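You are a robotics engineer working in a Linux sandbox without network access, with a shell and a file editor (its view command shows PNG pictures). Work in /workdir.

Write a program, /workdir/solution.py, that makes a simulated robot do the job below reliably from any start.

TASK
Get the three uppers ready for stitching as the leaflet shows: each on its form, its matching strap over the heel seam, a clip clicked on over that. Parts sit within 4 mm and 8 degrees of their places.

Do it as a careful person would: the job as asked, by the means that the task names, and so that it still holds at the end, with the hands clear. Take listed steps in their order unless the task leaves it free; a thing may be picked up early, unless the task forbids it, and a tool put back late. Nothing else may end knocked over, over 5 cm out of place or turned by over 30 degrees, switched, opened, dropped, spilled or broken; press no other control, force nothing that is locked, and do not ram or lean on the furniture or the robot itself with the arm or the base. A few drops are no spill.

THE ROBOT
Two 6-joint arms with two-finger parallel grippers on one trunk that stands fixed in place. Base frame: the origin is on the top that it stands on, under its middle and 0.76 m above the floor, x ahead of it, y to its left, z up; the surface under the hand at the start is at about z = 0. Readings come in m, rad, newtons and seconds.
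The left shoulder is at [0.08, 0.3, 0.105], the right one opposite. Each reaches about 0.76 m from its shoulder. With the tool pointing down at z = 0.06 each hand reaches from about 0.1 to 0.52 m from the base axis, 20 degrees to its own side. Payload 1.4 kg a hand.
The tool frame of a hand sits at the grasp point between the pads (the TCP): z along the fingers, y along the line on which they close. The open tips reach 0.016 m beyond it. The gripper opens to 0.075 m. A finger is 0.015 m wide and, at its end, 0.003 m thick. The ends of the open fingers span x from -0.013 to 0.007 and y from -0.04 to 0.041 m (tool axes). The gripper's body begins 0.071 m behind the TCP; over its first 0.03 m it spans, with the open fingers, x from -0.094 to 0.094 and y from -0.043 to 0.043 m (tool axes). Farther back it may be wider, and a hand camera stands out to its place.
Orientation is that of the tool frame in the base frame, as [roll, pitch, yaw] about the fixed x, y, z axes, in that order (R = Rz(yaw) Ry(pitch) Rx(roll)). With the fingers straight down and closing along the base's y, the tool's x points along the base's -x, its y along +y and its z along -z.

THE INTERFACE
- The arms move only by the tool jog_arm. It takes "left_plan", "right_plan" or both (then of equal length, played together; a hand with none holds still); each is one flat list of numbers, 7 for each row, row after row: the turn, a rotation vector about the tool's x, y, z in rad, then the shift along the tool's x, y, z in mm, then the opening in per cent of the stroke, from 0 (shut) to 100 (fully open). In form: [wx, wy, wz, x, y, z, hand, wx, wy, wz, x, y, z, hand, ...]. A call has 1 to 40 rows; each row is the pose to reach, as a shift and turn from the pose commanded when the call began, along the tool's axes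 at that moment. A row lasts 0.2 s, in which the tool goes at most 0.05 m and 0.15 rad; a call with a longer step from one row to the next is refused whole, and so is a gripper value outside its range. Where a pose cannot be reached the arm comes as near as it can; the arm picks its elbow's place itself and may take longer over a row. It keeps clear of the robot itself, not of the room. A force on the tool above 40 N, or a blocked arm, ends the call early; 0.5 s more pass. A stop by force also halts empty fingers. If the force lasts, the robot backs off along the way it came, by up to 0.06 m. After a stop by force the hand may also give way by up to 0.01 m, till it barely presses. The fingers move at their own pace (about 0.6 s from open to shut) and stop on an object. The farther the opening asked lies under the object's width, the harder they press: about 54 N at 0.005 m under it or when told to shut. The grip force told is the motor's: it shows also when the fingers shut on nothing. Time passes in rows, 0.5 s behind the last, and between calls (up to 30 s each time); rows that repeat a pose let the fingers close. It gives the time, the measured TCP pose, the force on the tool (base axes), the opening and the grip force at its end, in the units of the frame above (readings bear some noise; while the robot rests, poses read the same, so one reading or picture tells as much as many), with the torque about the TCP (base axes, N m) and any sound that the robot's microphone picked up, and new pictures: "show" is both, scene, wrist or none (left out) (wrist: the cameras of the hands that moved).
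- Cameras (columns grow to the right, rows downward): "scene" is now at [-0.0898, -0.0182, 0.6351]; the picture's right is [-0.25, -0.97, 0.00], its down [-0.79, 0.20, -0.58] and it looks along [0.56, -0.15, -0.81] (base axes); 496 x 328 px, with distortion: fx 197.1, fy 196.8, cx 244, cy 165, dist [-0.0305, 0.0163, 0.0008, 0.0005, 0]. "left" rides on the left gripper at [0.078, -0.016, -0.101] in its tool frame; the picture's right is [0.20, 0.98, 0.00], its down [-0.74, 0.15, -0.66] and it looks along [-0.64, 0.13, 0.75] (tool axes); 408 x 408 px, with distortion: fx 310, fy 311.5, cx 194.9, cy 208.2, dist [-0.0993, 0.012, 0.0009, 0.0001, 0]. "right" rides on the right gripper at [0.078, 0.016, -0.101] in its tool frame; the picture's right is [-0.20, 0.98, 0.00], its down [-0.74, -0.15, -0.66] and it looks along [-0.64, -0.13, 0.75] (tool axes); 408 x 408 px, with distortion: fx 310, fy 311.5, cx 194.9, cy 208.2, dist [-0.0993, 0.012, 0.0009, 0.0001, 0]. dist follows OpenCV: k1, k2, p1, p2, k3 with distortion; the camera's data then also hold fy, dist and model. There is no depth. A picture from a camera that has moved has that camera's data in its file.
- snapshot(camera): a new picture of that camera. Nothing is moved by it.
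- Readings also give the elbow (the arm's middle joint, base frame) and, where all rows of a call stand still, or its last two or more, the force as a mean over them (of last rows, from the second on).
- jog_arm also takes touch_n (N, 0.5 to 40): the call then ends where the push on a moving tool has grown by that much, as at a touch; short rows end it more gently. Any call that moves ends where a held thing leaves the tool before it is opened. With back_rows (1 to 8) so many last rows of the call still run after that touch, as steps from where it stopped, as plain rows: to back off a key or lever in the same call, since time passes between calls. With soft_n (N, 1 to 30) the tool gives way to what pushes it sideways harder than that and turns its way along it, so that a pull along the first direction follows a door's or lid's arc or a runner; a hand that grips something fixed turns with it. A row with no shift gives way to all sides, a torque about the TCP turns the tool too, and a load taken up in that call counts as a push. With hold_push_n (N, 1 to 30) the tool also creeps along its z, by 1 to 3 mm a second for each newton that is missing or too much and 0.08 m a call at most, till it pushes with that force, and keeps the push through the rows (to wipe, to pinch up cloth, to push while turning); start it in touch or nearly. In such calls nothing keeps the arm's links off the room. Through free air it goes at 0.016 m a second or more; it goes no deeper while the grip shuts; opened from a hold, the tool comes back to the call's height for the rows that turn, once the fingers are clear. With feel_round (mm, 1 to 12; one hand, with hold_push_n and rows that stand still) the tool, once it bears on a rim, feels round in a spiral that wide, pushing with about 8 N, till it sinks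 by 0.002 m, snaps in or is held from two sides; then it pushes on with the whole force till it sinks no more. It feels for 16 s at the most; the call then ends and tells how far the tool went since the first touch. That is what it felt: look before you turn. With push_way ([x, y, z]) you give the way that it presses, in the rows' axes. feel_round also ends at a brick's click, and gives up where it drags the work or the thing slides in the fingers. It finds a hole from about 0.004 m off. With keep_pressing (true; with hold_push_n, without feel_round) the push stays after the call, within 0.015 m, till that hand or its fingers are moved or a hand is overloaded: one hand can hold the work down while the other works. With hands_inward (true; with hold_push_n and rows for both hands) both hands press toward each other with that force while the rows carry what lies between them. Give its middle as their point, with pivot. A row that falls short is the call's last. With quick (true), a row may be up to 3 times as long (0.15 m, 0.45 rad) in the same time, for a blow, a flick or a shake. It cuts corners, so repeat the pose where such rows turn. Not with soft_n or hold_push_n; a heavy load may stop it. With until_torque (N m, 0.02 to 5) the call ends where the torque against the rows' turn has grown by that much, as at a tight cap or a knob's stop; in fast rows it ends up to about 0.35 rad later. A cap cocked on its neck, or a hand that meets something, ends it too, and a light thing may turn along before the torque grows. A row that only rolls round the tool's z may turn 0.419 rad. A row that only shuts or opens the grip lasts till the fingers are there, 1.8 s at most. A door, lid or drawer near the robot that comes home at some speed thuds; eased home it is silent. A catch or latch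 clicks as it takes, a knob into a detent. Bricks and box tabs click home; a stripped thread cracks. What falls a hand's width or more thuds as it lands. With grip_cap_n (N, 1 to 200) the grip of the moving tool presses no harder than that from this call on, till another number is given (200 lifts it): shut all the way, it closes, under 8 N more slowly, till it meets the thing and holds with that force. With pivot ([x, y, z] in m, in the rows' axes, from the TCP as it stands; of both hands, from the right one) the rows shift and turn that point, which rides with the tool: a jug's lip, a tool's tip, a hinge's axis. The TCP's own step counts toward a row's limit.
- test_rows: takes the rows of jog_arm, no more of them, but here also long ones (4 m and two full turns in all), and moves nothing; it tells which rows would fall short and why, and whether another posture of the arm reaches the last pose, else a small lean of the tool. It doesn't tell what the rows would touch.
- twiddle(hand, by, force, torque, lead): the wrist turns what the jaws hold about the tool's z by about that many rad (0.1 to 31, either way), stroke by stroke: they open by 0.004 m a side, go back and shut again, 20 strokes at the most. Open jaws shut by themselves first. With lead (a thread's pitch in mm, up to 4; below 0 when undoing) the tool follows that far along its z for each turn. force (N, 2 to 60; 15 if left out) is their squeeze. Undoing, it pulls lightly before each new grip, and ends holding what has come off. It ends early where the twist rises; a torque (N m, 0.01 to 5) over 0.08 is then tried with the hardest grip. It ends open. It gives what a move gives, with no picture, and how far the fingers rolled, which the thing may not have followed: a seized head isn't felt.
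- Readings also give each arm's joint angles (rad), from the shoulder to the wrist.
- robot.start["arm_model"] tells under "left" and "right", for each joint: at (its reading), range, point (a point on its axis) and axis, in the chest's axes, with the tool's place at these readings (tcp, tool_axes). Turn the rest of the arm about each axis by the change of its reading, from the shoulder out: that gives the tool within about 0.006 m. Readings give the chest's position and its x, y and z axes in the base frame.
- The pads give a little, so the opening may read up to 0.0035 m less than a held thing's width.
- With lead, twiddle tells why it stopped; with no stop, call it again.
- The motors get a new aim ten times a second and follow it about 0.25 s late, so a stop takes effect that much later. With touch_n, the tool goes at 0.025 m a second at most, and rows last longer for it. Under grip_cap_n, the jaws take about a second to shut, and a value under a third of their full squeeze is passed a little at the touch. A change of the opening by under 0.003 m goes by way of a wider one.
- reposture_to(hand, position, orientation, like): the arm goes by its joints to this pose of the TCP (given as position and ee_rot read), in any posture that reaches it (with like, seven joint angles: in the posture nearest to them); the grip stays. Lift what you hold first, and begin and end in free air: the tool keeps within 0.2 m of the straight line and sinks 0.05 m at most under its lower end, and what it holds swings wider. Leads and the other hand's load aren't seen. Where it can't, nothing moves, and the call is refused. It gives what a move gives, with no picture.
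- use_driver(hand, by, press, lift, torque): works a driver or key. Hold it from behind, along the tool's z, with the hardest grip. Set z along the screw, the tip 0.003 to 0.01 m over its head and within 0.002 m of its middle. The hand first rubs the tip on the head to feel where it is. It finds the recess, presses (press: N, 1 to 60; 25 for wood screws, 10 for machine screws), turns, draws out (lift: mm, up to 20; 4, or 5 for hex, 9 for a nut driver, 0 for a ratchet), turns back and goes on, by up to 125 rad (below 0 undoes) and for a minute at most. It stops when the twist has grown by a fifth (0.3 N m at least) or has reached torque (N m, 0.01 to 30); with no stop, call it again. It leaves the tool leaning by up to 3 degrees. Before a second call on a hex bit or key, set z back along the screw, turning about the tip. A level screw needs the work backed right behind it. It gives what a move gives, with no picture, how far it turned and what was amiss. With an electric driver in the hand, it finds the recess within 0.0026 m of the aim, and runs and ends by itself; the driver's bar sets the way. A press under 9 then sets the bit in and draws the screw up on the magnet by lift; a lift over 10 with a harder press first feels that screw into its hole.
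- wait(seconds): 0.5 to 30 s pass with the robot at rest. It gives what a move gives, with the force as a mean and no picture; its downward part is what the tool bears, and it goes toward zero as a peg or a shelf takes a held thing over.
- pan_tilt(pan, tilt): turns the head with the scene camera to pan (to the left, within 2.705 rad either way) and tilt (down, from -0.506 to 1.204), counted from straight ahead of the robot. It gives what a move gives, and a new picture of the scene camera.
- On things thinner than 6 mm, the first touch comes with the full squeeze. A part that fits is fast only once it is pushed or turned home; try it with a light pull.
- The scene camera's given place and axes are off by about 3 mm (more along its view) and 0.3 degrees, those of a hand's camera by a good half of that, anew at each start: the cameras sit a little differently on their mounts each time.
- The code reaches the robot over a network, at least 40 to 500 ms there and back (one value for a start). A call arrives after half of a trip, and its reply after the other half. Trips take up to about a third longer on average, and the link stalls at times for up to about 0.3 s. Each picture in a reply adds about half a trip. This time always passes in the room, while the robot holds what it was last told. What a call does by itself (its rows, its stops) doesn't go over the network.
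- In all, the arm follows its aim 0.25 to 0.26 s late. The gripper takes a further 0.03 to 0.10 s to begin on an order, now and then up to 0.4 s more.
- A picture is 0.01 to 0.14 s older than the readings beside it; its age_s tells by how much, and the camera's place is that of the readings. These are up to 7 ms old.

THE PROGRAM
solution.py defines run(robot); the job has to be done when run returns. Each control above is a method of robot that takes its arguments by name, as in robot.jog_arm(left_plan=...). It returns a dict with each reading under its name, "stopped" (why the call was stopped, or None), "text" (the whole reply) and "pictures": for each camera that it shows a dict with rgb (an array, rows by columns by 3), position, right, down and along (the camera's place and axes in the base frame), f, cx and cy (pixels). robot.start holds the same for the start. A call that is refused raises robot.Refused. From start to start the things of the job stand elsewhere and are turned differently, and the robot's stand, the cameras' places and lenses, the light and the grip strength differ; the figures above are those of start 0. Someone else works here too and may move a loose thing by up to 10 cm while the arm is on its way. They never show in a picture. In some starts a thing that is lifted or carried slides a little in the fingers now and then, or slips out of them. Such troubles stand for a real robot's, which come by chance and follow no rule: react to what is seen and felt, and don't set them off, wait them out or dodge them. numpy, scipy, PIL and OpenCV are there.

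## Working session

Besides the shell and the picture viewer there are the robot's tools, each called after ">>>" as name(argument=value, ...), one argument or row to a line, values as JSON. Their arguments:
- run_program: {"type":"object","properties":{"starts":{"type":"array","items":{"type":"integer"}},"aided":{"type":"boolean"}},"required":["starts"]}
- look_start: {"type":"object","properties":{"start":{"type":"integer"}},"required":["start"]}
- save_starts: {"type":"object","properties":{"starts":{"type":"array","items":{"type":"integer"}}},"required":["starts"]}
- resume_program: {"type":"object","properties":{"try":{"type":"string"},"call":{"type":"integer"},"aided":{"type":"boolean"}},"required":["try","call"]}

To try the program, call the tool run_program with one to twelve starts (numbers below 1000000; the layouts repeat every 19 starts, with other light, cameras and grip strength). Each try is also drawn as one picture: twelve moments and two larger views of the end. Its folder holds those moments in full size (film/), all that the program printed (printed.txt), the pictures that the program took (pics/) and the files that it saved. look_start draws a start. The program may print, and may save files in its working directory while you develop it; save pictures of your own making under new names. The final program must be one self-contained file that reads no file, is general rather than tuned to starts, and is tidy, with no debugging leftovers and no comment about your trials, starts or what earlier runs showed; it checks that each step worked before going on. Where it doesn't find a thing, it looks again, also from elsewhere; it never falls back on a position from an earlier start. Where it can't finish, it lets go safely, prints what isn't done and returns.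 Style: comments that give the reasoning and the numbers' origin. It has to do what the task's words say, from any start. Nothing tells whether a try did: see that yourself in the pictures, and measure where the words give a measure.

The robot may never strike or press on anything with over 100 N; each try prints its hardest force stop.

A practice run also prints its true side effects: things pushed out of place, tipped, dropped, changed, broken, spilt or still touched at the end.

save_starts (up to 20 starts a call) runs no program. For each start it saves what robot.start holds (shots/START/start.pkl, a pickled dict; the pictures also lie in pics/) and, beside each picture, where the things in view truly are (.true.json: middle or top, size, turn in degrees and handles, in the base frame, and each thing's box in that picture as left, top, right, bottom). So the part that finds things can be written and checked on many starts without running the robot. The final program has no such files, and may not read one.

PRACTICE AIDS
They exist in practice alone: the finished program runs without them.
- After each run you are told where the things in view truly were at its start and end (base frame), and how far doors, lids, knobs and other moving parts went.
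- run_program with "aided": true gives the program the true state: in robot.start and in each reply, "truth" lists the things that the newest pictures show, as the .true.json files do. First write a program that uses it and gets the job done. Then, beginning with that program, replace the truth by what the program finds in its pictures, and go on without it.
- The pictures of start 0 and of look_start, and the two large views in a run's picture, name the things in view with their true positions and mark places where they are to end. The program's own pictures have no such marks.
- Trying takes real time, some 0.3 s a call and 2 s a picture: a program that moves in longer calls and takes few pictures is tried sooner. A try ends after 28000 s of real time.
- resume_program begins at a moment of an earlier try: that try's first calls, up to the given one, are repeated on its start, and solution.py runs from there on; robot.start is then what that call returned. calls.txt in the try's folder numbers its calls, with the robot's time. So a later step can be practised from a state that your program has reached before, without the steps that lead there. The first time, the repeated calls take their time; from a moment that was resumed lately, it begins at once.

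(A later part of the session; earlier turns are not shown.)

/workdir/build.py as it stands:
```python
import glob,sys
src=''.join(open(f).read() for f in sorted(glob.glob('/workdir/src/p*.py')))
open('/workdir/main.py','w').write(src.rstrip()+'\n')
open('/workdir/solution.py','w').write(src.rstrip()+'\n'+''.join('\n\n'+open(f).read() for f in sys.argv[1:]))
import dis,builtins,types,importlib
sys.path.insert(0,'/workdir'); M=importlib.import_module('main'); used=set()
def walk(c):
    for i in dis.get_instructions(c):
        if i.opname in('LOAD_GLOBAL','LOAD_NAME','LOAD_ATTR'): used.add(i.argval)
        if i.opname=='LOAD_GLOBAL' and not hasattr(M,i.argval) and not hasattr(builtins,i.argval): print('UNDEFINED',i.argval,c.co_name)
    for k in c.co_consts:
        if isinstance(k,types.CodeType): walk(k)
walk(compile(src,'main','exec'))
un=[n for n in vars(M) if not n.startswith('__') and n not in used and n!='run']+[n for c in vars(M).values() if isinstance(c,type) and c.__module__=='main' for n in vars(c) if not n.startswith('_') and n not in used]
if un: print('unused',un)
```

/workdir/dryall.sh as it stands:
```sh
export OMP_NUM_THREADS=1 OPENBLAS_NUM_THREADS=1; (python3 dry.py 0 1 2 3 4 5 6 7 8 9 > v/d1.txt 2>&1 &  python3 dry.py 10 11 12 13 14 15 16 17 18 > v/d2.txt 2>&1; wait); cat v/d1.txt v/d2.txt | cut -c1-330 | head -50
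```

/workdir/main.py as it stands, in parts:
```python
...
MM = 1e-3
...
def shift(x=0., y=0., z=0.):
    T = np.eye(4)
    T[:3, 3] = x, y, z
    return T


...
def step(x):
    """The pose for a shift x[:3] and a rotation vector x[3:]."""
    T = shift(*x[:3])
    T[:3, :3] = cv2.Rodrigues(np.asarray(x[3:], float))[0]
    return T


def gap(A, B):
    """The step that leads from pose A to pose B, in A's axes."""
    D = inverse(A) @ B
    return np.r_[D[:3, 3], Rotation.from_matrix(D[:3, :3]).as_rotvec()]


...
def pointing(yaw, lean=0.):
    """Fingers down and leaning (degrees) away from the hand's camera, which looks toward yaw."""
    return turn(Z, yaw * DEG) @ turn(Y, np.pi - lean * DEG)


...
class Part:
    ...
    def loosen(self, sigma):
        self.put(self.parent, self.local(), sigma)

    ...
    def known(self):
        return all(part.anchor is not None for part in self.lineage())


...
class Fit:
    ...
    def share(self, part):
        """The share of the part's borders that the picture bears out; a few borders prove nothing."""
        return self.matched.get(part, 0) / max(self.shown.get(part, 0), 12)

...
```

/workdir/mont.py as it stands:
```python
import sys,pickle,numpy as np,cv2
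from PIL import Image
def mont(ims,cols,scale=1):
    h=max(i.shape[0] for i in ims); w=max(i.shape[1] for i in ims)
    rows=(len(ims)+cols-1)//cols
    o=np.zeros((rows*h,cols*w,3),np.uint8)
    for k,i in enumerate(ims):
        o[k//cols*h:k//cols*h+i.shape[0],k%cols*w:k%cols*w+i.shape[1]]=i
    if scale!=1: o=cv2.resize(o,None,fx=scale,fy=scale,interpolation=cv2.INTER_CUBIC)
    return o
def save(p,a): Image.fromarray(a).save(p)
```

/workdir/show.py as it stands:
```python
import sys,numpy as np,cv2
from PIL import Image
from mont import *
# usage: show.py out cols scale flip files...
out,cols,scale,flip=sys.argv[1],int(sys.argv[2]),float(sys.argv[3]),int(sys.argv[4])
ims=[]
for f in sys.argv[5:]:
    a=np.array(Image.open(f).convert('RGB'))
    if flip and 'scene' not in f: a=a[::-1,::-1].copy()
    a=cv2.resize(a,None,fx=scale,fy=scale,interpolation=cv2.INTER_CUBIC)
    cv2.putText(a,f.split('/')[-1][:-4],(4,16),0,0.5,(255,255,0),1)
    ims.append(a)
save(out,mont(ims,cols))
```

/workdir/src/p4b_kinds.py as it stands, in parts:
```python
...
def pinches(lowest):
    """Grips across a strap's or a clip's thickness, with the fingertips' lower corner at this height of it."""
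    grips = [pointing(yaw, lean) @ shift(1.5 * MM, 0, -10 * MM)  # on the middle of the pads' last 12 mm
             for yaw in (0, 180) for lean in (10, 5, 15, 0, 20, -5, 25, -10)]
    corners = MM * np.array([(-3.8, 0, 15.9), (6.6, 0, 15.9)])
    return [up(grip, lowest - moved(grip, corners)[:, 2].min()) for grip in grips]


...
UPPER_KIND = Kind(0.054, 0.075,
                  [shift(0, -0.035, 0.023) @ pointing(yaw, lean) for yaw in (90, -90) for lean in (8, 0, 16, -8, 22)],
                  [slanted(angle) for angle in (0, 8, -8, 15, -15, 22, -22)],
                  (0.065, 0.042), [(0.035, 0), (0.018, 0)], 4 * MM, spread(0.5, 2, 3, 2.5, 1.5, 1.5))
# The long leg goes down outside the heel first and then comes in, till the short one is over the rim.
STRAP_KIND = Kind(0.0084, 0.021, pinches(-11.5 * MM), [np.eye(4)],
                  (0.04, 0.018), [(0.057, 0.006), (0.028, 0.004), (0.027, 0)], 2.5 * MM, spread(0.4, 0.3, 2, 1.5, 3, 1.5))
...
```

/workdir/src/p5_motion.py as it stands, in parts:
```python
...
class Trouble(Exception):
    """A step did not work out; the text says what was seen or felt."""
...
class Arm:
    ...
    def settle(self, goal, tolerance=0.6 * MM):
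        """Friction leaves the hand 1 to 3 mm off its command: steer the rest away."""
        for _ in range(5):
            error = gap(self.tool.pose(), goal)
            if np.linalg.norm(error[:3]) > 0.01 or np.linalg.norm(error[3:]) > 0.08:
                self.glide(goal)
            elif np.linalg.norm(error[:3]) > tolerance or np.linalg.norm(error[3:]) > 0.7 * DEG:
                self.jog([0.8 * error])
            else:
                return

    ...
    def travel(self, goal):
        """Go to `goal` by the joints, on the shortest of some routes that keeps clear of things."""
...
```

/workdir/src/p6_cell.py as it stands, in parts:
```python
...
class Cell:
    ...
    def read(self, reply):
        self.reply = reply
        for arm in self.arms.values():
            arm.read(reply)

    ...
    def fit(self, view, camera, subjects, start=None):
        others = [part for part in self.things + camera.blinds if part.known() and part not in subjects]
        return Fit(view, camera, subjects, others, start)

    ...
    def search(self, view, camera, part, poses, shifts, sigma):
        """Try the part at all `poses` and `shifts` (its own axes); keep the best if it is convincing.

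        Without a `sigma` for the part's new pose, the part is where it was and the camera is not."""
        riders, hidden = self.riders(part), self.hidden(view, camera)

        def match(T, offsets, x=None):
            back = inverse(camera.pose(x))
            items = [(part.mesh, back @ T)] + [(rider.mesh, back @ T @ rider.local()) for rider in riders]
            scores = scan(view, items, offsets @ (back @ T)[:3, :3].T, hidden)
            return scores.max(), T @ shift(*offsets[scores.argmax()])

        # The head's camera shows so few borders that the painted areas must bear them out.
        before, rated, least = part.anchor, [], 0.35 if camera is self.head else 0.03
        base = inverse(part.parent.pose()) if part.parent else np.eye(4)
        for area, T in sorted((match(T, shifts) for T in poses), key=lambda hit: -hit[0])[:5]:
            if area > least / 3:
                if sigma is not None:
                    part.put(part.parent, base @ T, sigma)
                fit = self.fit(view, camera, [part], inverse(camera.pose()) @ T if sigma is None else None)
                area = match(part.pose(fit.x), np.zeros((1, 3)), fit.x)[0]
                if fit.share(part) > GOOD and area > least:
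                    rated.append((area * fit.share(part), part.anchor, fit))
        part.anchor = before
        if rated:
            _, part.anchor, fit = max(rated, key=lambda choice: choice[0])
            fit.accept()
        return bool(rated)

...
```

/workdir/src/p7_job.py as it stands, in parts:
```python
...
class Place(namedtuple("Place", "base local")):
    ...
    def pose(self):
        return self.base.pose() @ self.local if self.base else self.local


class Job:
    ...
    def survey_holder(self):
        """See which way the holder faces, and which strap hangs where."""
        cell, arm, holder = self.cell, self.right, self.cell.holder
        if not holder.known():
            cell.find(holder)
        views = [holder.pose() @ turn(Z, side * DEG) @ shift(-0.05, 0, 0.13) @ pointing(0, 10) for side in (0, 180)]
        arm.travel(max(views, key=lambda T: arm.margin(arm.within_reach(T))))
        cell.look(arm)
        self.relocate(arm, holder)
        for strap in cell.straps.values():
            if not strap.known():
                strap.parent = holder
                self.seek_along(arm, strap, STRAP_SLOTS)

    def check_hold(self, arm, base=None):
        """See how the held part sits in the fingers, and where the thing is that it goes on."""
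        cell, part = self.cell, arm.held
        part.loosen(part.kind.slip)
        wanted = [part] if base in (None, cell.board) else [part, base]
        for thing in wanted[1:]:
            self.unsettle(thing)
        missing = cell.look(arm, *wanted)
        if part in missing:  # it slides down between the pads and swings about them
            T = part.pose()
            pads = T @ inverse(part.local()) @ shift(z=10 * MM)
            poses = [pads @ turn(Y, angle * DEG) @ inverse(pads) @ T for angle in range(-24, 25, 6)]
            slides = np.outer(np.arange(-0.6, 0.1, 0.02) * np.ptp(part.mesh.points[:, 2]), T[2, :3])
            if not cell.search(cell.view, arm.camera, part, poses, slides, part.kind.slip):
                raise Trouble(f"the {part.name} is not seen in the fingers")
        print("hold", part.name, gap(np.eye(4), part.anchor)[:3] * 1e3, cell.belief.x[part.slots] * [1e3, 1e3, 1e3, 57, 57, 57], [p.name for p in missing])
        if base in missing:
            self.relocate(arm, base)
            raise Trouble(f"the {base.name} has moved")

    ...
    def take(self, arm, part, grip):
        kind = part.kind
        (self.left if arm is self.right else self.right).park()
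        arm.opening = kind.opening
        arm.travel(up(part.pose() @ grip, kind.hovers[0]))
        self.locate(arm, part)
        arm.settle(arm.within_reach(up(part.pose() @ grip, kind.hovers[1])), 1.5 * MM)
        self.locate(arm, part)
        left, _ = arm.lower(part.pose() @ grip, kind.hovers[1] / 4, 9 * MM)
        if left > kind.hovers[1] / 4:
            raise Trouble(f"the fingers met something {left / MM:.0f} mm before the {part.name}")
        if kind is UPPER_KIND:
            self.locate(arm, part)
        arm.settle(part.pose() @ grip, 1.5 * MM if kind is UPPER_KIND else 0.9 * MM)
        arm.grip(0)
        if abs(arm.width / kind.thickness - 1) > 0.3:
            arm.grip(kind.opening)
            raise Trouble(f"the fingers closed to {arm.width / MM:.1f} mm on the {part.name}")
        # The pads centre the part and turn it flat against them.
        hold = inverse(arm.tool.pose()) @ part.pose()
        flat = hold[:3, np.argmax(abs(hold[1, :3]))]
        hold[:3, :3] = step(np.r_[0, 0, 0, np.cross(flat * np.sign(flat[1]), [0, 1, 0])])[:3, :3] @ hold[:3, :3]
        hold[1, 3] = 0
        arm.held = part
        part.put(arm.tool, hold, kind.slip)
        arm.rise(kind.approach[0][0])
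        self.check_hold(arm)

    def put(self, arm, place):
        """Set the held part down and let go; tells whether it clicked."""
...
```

```bash
cd /workdir && sed -n 225,262p runs/014_start0/trace.txt | cut -c1-220; echo ....;  sed -n 300,388p runs/014_start0/trace.txt | cut -c1-200
```

```text
## lowered red upper -0.2 False [-1.1 -1.3 -1.6  0.2  0.2 -0.1]
c179 t285 r n3 [ 308.9 -114.7   37.5] F [-0.7  1.1 -0.2] w74.9
c180 t287 r n8 [ 309.4 -114.4   85.1] F [ 0.5 -0.3 -0.9] w74.9
  fit67 c181 red upper:347/357 board:86/86 fingers:136/137 cam [-0.  -0.2  0.   0.   0.   0.1]
c182 t293 r n19 [ 229.5 -110.9  121.6] F [ 0.6 -0.4 -0.1] w74.9
  fit68 c183 red upper:282/288 board:76/77 fingers:181/182 cam [ 0.1 -0.  -0.4  0.2 -0.   0.2]
## rests red upper [ 0.9  0.2  0.6  0.3 -0.5  0.2]
c184 t301 r n30 [ 255.7 -514.6  127.1] F [-0.3  1.   0.3] w74.9
c185 t302 r n3 [ 241.4 -530.5  129.2] F [0.7 0.8 0.4] w74.9
  fit69 c186 board:0/0 fingers:181/182 cam [-0.  0.  0.  0.  0.  0.]
  fit70 c186 holder:228/235 cam [ 0.  -0.3 -0.8 -0.4 -0.1 -0.1]
  fit71 c186 holder:229/235 cam [ 0.6 -0.4 -0.9 -0.4 -0.  -0.2]
  fit72 c186 holder:229/235 cam [-0.  -0.1 -0.7 -0.4 -0.2 -0.1]
  fit73 c186 holder:189/195 cam [-0.3  0.8 -1.4 -0.3  0.   0.1]
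  fit74 c186 holder:190/195 cam [ 0.8  0.5 -1.7 -0.3  0.2 -0.1]
  fit75 c186 red strap:47/49 cam [ 0.  0. -0. -0.  0. -0.]
  fit76 c186 black strap:44/48 cam [ 0.  0. -0.  0.  0. -0.]
  fit77 c186 blue strap:37/43 cam [ 0. -0. -0. -0. -0. -0.]
## Trying again: the red strap is not on the holder.
c187 t307 r n4 [ 234.7 -529.8  131.2] F [ 0.8 -0.2  0. ] w74.9
  fit78 c188 board:0/0 fingers:174/182 cam [-0.  0.  0.  0.  0.  0.]
  fit79 c188 holder:215/220 cam [ 0.  -0.3  0.  -0.1 -0.  -0. ]
  fit80 c188 holder:216/221 cam [-0.5 -0.2  0.1 -0.1 -0.1  0.1]
  fit81 c188 holder:214/220 cam [ 0.6 -0.4 -0.1 -0.1  0.1 -0.1]
  fit82 c188 holder:182/189 cam [-0.2  0.1 -0.2 -0.1  0.1  0.1]
  fit83 c188 holder:182/189 cam [-0.7  0.2 -0.2 -0.1 -0.1  0.2]
  fit84 c188 red strap:30/32 cam [ 0.  0. -0. -0. -0. -0.]
## Trying again: the red strap is not on the holder.
c189 t312 r n4 [ 232.4 -527.2  130.5] F [1.  0.1 0.5] w74.9
  fit85 c190 board:0/0 fingers:172/182 cam [-0.  0.  0.  0.  0.  0.]
  fit86 c190 holder:222/231 cam [ 0.1 -0.2  0.  -0.1 -0.  -0. ]
  fit87 c190 holder:223/232 cam [-0.4 -0.   0.2 -0.1 -0.1  0. ]
  fit88 c190 holder:194/205 cam [-0.2  0.  -0.2 -0.   0.   0.1]
  fit89 c190 holder:224/231 cam [ 0.2 -0.1  0.1 -0.1  0.1 -0.1]
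  fit90 c190 holder:193/204 cam [-0.6  0.1 -0.1 -0.1 -0.1  0.1]
  fit91 c190 red strap:33/33 cam [ 0. -0. -0. -0. -0.  0.]
c191 t318 r n6 [ 249.1 -622.3  109.1] F [0.3 1.1 0.3] w21.4
  fit92 c192 red strap:44/46 holder:176/176 black strap:0/0 blue strap:51/52 clip:0/0 clip:51/53 clip:39/46 board:0/0 fingers:145/145 cam [ 0.2 -0.1 -0.1 -0.1 -0.1 -0.1]
....
c226 t354 r n1 [ 229.4 -222.5   96. ] F [0.1 0.3 1. ] w8.2
c227 t355 r n1 [ 229.1 -222.3   92.3] F [ 0.9 -0.2  0.3] w8.2
c228 t355 r n1 [ 229.  -223.1   89.8] F [1.7 0.5 0.5] w8.2
c229 t356 r n1 [ 228.9 -222.1   87.7] F [-0.1  0.3  0.1] w8.2
c230 t357 r n1 [ 229.2 -223.    86.2] F [-0.6 -0.2  0.1] w8.2
c231 t358 r n1 [ 229.3 -222.7   83.6] F [0.1 1.1 0.6] w8.2
c232 t359 r n1 [ 229.5 -223.    79.9] F [ 0.2  0.1 -0.7] w8.2
c233 t359 r n1 [ 228.9 -222.4   78. ] F [ 0.2 -1.1 -0.5] w8.2
c234 t360 r n1 [ 228.7 -222.7   75.4] F [-0.1  0.   1.2] w8.2
## lowered red strap -0.7 False [-0.1 -0.   0.2  0.1 -0.  -0.1]
c235 t362 r n3 [ 228.6 -223.1   75.2] F [ 1.6  1.6 -0.3] w21.4
c236 t363 r n5 [ 227.7 -223.4  102.8] F [-1.6  0.9 -1. ] w21.4
  fit98 c237 red strap:48/50 black upper:286/288 board:91/93 fingers:116/116 cam [-0.1 -0.1 -0.2 -0.   0.  -0.1]
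c238 t372 r n30 [ 228.7 -231.3  131.6] F [ 0.   0.2 -0.4] w21.4
c239 t373 r n2 [ 229.  -229.   111.4] F [ 1.1  0.5 -0.2] w21.4
  fit99 c240 red strap:49/54 black upper:264/265 board:88/88 fingers:96/96 cam [-0.4 -0.6 -0.3 -0.1  0.1  0.3]
c241 t375 r n3 [ 227.9 -226.8   92.6] F [ 0.5 -0.8  0.3] w21.4
c242 t375 r n1 [ 228.6 -227.2   90.9] F [-0.1  0.1  0.5] w21.4
  fit100 c243 red strap:57/59 black upper:269/269 board:85/86 fingers:85/86 cam [-0.1 -0.1  0.1 -0.1  0.   0. ]
c244 t377 r n1 [ 228.1 -228.8   86.3] F [0.7 1.3 0.5] w21.4
c245 t378 r n1 [ 229.7 -228.4   82.7] F [ 0.3 -0.1  0.4] w21.4
c246 t379 r n1 [ 229.6 -228.8   78.9] F [ 0.3 -0.3  1.5] w21.4
c247 t380 r n1 [ 228.1 -229.3   73.2] F [ 0.8  1.  -0.3] w21.4
c248 t380 r n1 [ 229.  -228.6   72.5] F [-1.6 -0.2 -0.9] w21.4
c249 t382 r n3 [ 229.1 -228.5   72.5] F [-0.3 -0.5  0.2] w8.2
c250 t384 r n9 [ 228.5 -227.6  125.3] F [-0.3  0.3 -0.7] w8.0
  fit101 c251 red strap:31/47 board:74/75 cam [-0.  -0.  -0.  -0.1  0.  -0. ]
## hold red strap [-2.5  0.   5.9] [ 0.   0.2 -0.4 -0.6  0.  -0.9] []
c252 t388 r n11 [ 220.9 -115.5  131.2] F [ 0.6  0.  -0.9] w8.0
  fit102 c253 red strap:39/60 red upper:139/248 board:56/58 cam [ 0.2 -0.1  0.2  0.   0.   0.1]
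  fit103 c253 red strap:39/60 board:57/57 cam [0.2 0.1 0.  0.  0.  0.1]
## hold red strap [-2.4 -0.2  6.2] [ 0.1  0.1  0.2 -0.1 -0.2 -0.3] ['red upper']
  fit104 c253 red upper:68/117 cam [-0.5 -0.   0.1  0.  -0.   0.1]
  fit105 c253 red upper:44/132 cam [-0.9  0.   0.4  0.1  0.   0.1]
  fit106 c253 red upper:68/117 cam [-0.5  0.2  0.2 -0.   0.  -0. ]
  fit107 c253 red upper:50/134 cam [-1.1 -0.3  0.2  0.2  0.   0.2]
  fit108 c253 red upper:10/61 cam [ 0.  -0.2 -0.2  0.  -0.   0.1]
  fit109 c253 red upper:56/271 cam [ 1.1 -0.   0.1 -0.   0.1 -0. ]
  fit110 c253 red upper:83/290 cam [ 0.1 -0.  -0.1  0.  -0.   0. ]
  fit111 c253 red upper:91/144 cam [-0.4  0.1 -0.1 -0.  -0.  -0. ]
  fit112 c253 red upper:57/325 cam [ 0.4  0.1  0.5 -0.   0.1 -0. ]
  fit113 c253 red upper:131/247 cam [-0.  -0.1 -0.1  0.  -0.   0. ]
## Trying again: the red upper has moved.
c254 t400 r n5 [ 217.8 -110.4  111. ] F [ 0.6  0.7 -0.7] w8.0
  fit114 c255 red strap:29/46 red upper:121/286 board:61/61 cam [-0.1  0.2  0.3 -0.   0.   0. ]
  fit115 c255 red strap:33/53 board:62/101 cam [ 0.2  0.1  0.  -0.   0.   0. ]
## hold red strap [-2.4 -0.3  6. ] [-0.   0.1  0.1 -0.1  0.1  0.3] ['red upper']
  fit116 c255 red upper:25/213 cam [-0.2 -0.1  0.5  0.1  0.1  0.1]
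  fit117 c255 red upper:76/184 cam [-0.6  0.   0.2  0.  -0.   0. ]
  fit118 c255 red upper:29/198 cam [-0.2 -0.2  0.3  0.1  0.1  0.1]
  fit119 c255 red upper:89/181 cam [-1.8 -0.3 -0.1  0.  -0.2  0.2]
  fit120 c255 red upper:68/292 cam [ 0.  -0.1 -0.2  0.  -0.   0. ]
  fit121 c255 red upper:163/276 cam [ 0.1  0.   0.1 -0.   0.  -0. ]
  fit122 c255 red upper:65/202 cam [-0.3 -0.2 -0.3  0.  -0.  -0. ]
  fit123 c255 red upper:172/285 cam [ 0.4  0.  -0.1 -0.   0.  -0. ]
  fit124 c255 red upper:172/284 cam [-0.3 -0.   0.   0.   0.  -0. ]
## Trying again: the red upper has moved.
c256 t412 r n9 [ 222.2 -116.4  130.3] F [-0.3  0.5  0.7] w8.0
  fit125 c257 red strap:39/59 red upper:66/103 board:57/121 cam [ 0.  -0.  -0.1  0.   0.  -0. ]
  fit126 c257 red strap:39/59 red upper:69/102 cam [ 0.  -0.  -0.1  0.  -0.  -0. ]
## hold red strap [-2.4 -0.3  5.9] [ 0.1  0.   0.1 -0.1 -0.2  0. ] []
c258 t416 r n5 [ 215.  -111.3   99.3] F [-2.3 -0.3  9.5] w8.0
c259 t417 r n3 [ 214.4 -111.2   93.9] F [-7.7 -2.8 19.9] w8.3
c260 t418 r n2 [ 214.7 -111.5   91. ] F [-11.3  -3.5  28.9] w8.4
c261 t419 r n2 [ 213.7 -110.8   93.4] F [-1.3 -0.6  7.3] w8.6 stops so far: 1, the hardest at 40 N stopped in row 2 (right hand): the force on the tool passed its limit at 40 N (the readings are from 
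## Trying again: the right arm was stopped: stopped in row 2 (right hand): the force on the tool passed its limit at 40 N (the readings are from after the stop); the commanded pose is now the measured
c262 t421 r n6 [ 213.4 -114.   126.4] F [-0.6 -0.8 -1.5] w8.2 stops so far: 1, the hardest at 40 N
c263 t423 r n4 [ 215.8 -108.6  115.5] F [-1.2  0.1  0.3] w8.2 stops so far: 1, the hardest at 40 N
  fit127 c264 red strap:38/47 red upper:126/287 board:61/62 cam [-0.   0.3  0.6 -0.   0.1  0.1]
  fit128 c264 red strap:49/59 board:66/126 cam [ 0.4  0.2  0.2 -0.   0.1  0.1]
  fit129 c264 red strap:50/59 cam [-0.  0. -0.  0.  0.  0.]
## hold red strap [-2.4 -0.4  5.9] [-0.1 -0.   0.1  0.9 -0.  -1.5] ['red upper']
  fit130 c264 red upper:47/218 cam [0.2 0.  0.2 0.  0.1 0. ]
  fit131 c264 red upper:15/198 cam [ 0.2 -0.1 -0.1  0.  -0.   0. ]
  fit132 c264 red upper:57/204 cam [ 0.  -0.3 -0.2  0.   0.   0. ]
  fit133 c264 red upper:55/132 cam [-0.5  0.1  0.1 -0.   0.  -0. ]
  fit134 c264 red upper:115/316 cam [-0.2  0.1  0.2 -0.  -0.   0. ]
  fit135 c264 red upper:100/221 cam [-1.7 -0.   0.2  0.  -0.1  0. ]
  fit136 c264 red upper:81/319 cam [ 0.1 -0.  -0.   0.  -0.   0. ]
  fit137 c264 red upper:62/314 cam [-0.2  0.2  0.4 -0.  -0.   0. ]
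  fit138 c264 red upper:107/313 cam [-0.3 -0.   0.1  0.  -0.   0. ]
## Trying again: the red upper is not where it was seen.
## , height)
  File "solution.py", line 1064, in pose
    return self.base.pose() @ self.local if self.base else self.local
  File "solution.py", line 520, in pose
    return self.parent.pose(x) @ self.local(x) if self.parent else self.local(x)
  File "solution.py", line 517, in local
    return self.anchor @ step((self.belief.x if x is None else x)[self.slots])
```

```bash
cd /workdir && R=runs/014_start0; python3 show.py v/a.png 3 0.6 0 $R/fit075.jpg $R/fit098.jpg $R/fit100.jpg $R/fit101.jpg $R/fit102.jpg $R/fit114.jpg
```

```text
(no output)
```

View /workdir/v/a.png

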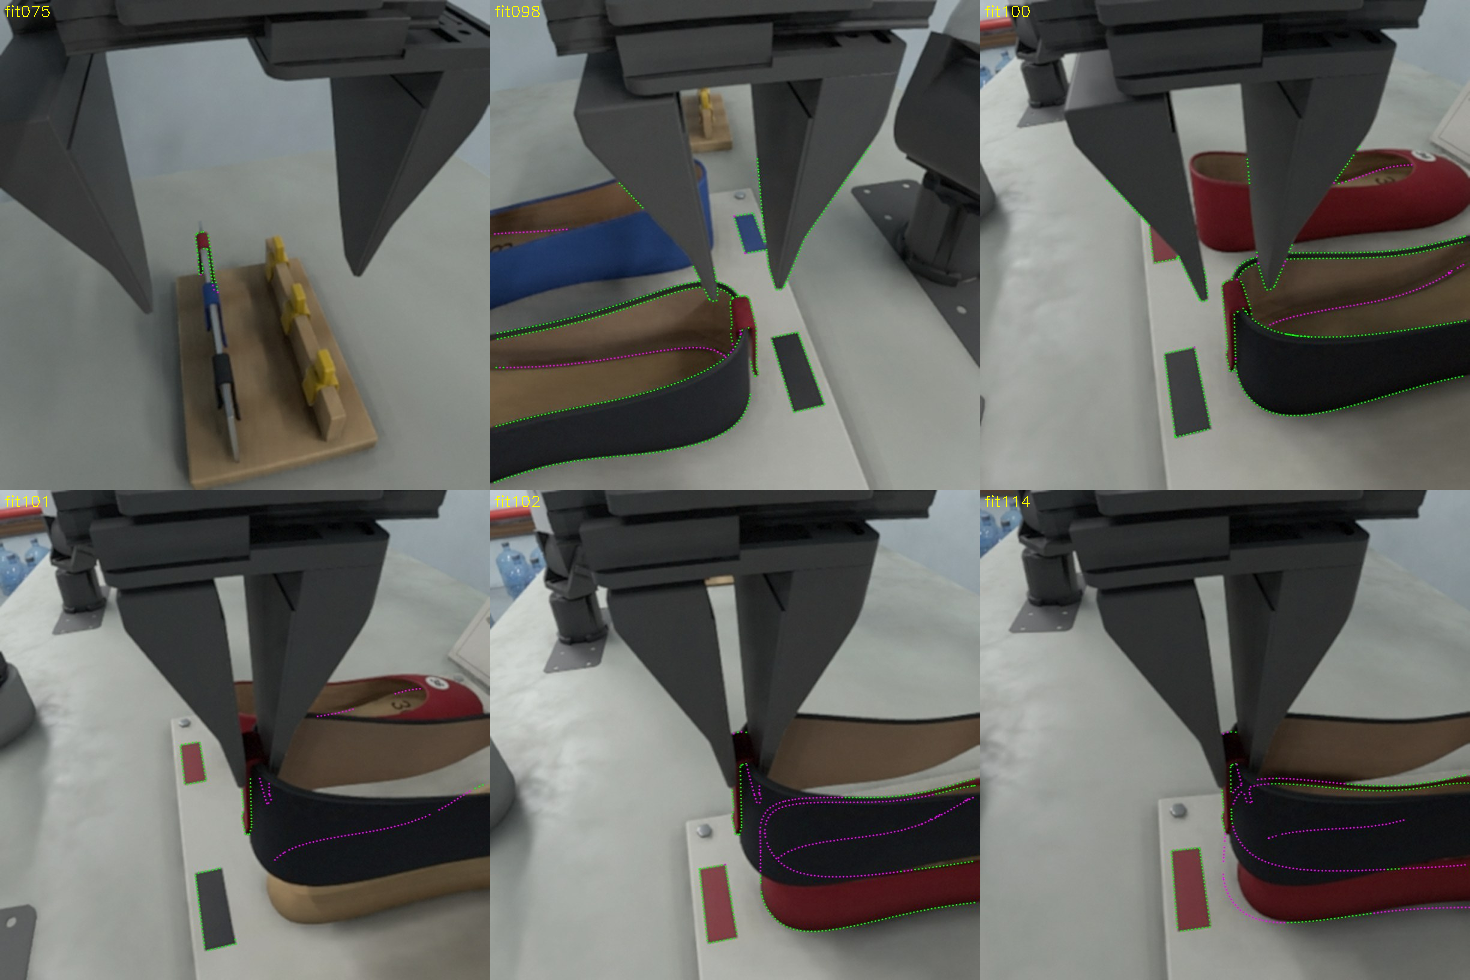

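```bash
cd /workdir && python3 - <<'E'
import re
def sub(f,a,b):
    s=open(f).read(); assert s.count(a)==1,(f,a,s.count(a)); open(f,'w').write(s.replace(a,b))
f='src/p7_job.py'
sub(f,'''        flat = hold[:3, np.argmax(abs(hold[1, :3]))]
        hold[:3, :3] = step(np.r_[0, 0, 0, np.cross(flat * np.sign(flat[1]), [0, 1, 0])])[:3, :3] @ hold[:3, :3]
        hold[1, 3] = 0
        arm.held = part
        part.put(arm.tool, hold, kind.slip)
''','''        flat = hold[:3, np.argmax(abs(hold[1, :3]))]
        twist = np.r_[0, 0, 0, np.cross(flat * np.sign(flat[1]), [0, 1, 0]) @ hold[:3, :3]]
        hold = hold @ step(twist * (0.5 if kind is UPPER_KIND else 1))
        hold[1, 3] = 0
        arm.held = part
        part.put(arm.tool, hold, np.hypot(kind.slip, np.r_[0.015 * abs(twist[[4, 3, 5]]), 0.4 * twist[3:]]))
''')
sub(f,'''        part.loosen(part.kind.slip)
        wanted''','''        part.loosen(np.maximum(part.kind.slip, np.sqrt(np.diag(cell.belief.P)[part.slots])))
        wanted''')
sub(f,'''for side in (0, 180)]
        arm.travel(max(views''','''for side in (35, -35, 145, -145)]
        arm.travel(max(views''')
sub(f,'''shift(-0.05, 0, 0.13) @ pointing(0, 10)''','''shift(-0.04, 0, 0.12) @ pointing(0, 10)''')
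sub(f,'''        if not strap.known():
            self.survey_holder()
''','''        if not strap.known():
            self.survey_holder()
        if strap.parent is None:
            raise SystemError("dropped")
''')
sub('src/p6_cell.py','0.35 if camera is self.head else 0.03','0.35 if camera is self.head else -0.1')
sub('src/p6_cell.py','if area > least / 3:','if area > least - 0.23:')
sub('src/p6_cell.py','rated.append((area * fit.share(part),','rated.append(((area + 0.2) * fit.share(part),')
sub('src/p4b_kinds.py','pinches(-11.5 * MM)','pinches(-8 * MM)')
sub('src/p4b_kinds.py','for lean in (10, 5, 15, 0, 20, -5, 25, -10)]','for lean in (10, 15, 5, 20, 25, 0, -5, -10)]')
sub('src/p5_motion.py','''        for _ in range(5):
            error = gap(self.tool.pose(), goal)
''','''        for _ in range(5):
            if np.linalg.norm(self.force) > 9:  # in free air it reads under 5 N
                raise Trouble(f"the {self.side} hand has met something")
            error = gap(self.tool.pose(), goal)
''')
E
python3 build.py dbg.py && bash dryall.sh 2>&1 | tail -22
```

```text
0 25s calls 258 rows 1140 clear 14@c46 box11 pt1 [278.  22.  88.] carryz 151/222 blue upper by l via [313.  22.] -90 | red strap by r via black upper -90
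1 18s calls 237 rows 1016 clear 14@c28 box11 pt1 [226. 100.  88.] carryz 176/242 slant red upper 15 | red strap by r via black upper -90
2 20s calls 211 rows 934 clear 14@c74 box9 pt43 [ 215. -253.  133.] carryz 183/246 
3 23s calls 239 rows 1076 clear 8@c44 box5 pt5 [ 175. -348.  120.] carryz 162/218 red strap by r via black upper -90
4 21s calls 209 rows 912 clear 13@c73 box9 pt43 [ 225. -143.  132.] carryz 145/191 
5 21s calls 240 rows 1046 clear 13@c27 box11 pt0 [312. 162.  88.] carryz 162/204 red strap by r via black upper -90
6 19s calls 239 rows 1051 clear 12@c27 box11 pt0 [196. 172.  88.] carryz 159/221 red strap by r via black upper -90
7 21s calls 214 rows 969 clear -3@c55 box10 pt41 [ 409. -510.   92.] carryz 139/179 
8 18s calls 235 rows 1022 clear 14@c27 box11 pt0 [245. 131.  88.] carryz 156/236 red strap by r via black upper -90
9 20s calls 235 rows 1015 clear 9@c53 box6 pt98 [ 486. -517.   92.] carryz 154/203 red strap by r via black upper -90
10 23s calls 231 rows 1041 clear 14@c46 box11 pt2 [272. -18.  88.] carryz 151/203 blue upper by l via [307. -18.] -90
11 21s calls 231 rows 1074 clear -5@c72 box8 pt41 [ 235. -648.   86.] carryz 166/239 blue upper by r via [261. -41.] -115
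12 27s calls 259 rows 1167 clear 4@c72 box6 pt41 [ 529. -516.  101.] carryz 164/237 blue upper by l via [310.  59.] -90 | slant red upper 15 | red strap by r via black upper -90
13 19s calls 239 rows 1046 clear 14@c27 box11 pt0 [262. 154.  88.] carryz 154/200 red strap by r via black upper -90
14 18s calls 213 rows 1035 clear 10@c117 box5 pt3 [ 177. -252.  107.] carryz 163/231 
15 26s calls 258 rows 1112 clear 14@c46 box11 pt1 [272.   4.  88.] carryz 148/200 blue upper by l via [307.   4.] -90 | red strap by r via black upper -90
16 25s calls 233 rows 1118 clear 14@c46 box11 pt1 [286.  35.  88.] carryz 169/223 blue upper by l via [321.  35.] -90
17 28s calls 258 rows 1194 clear 8@c63 box5 pt5 [ 175. -353.  120.] carryz 156/200 blue upper by l via [264.  12.] -90 | red strap by r via black upper -90
18 16s calls 211 rows 929 clear 14@c27 box11 pt1 [174.  95.  88.] carryz 165/223 
```

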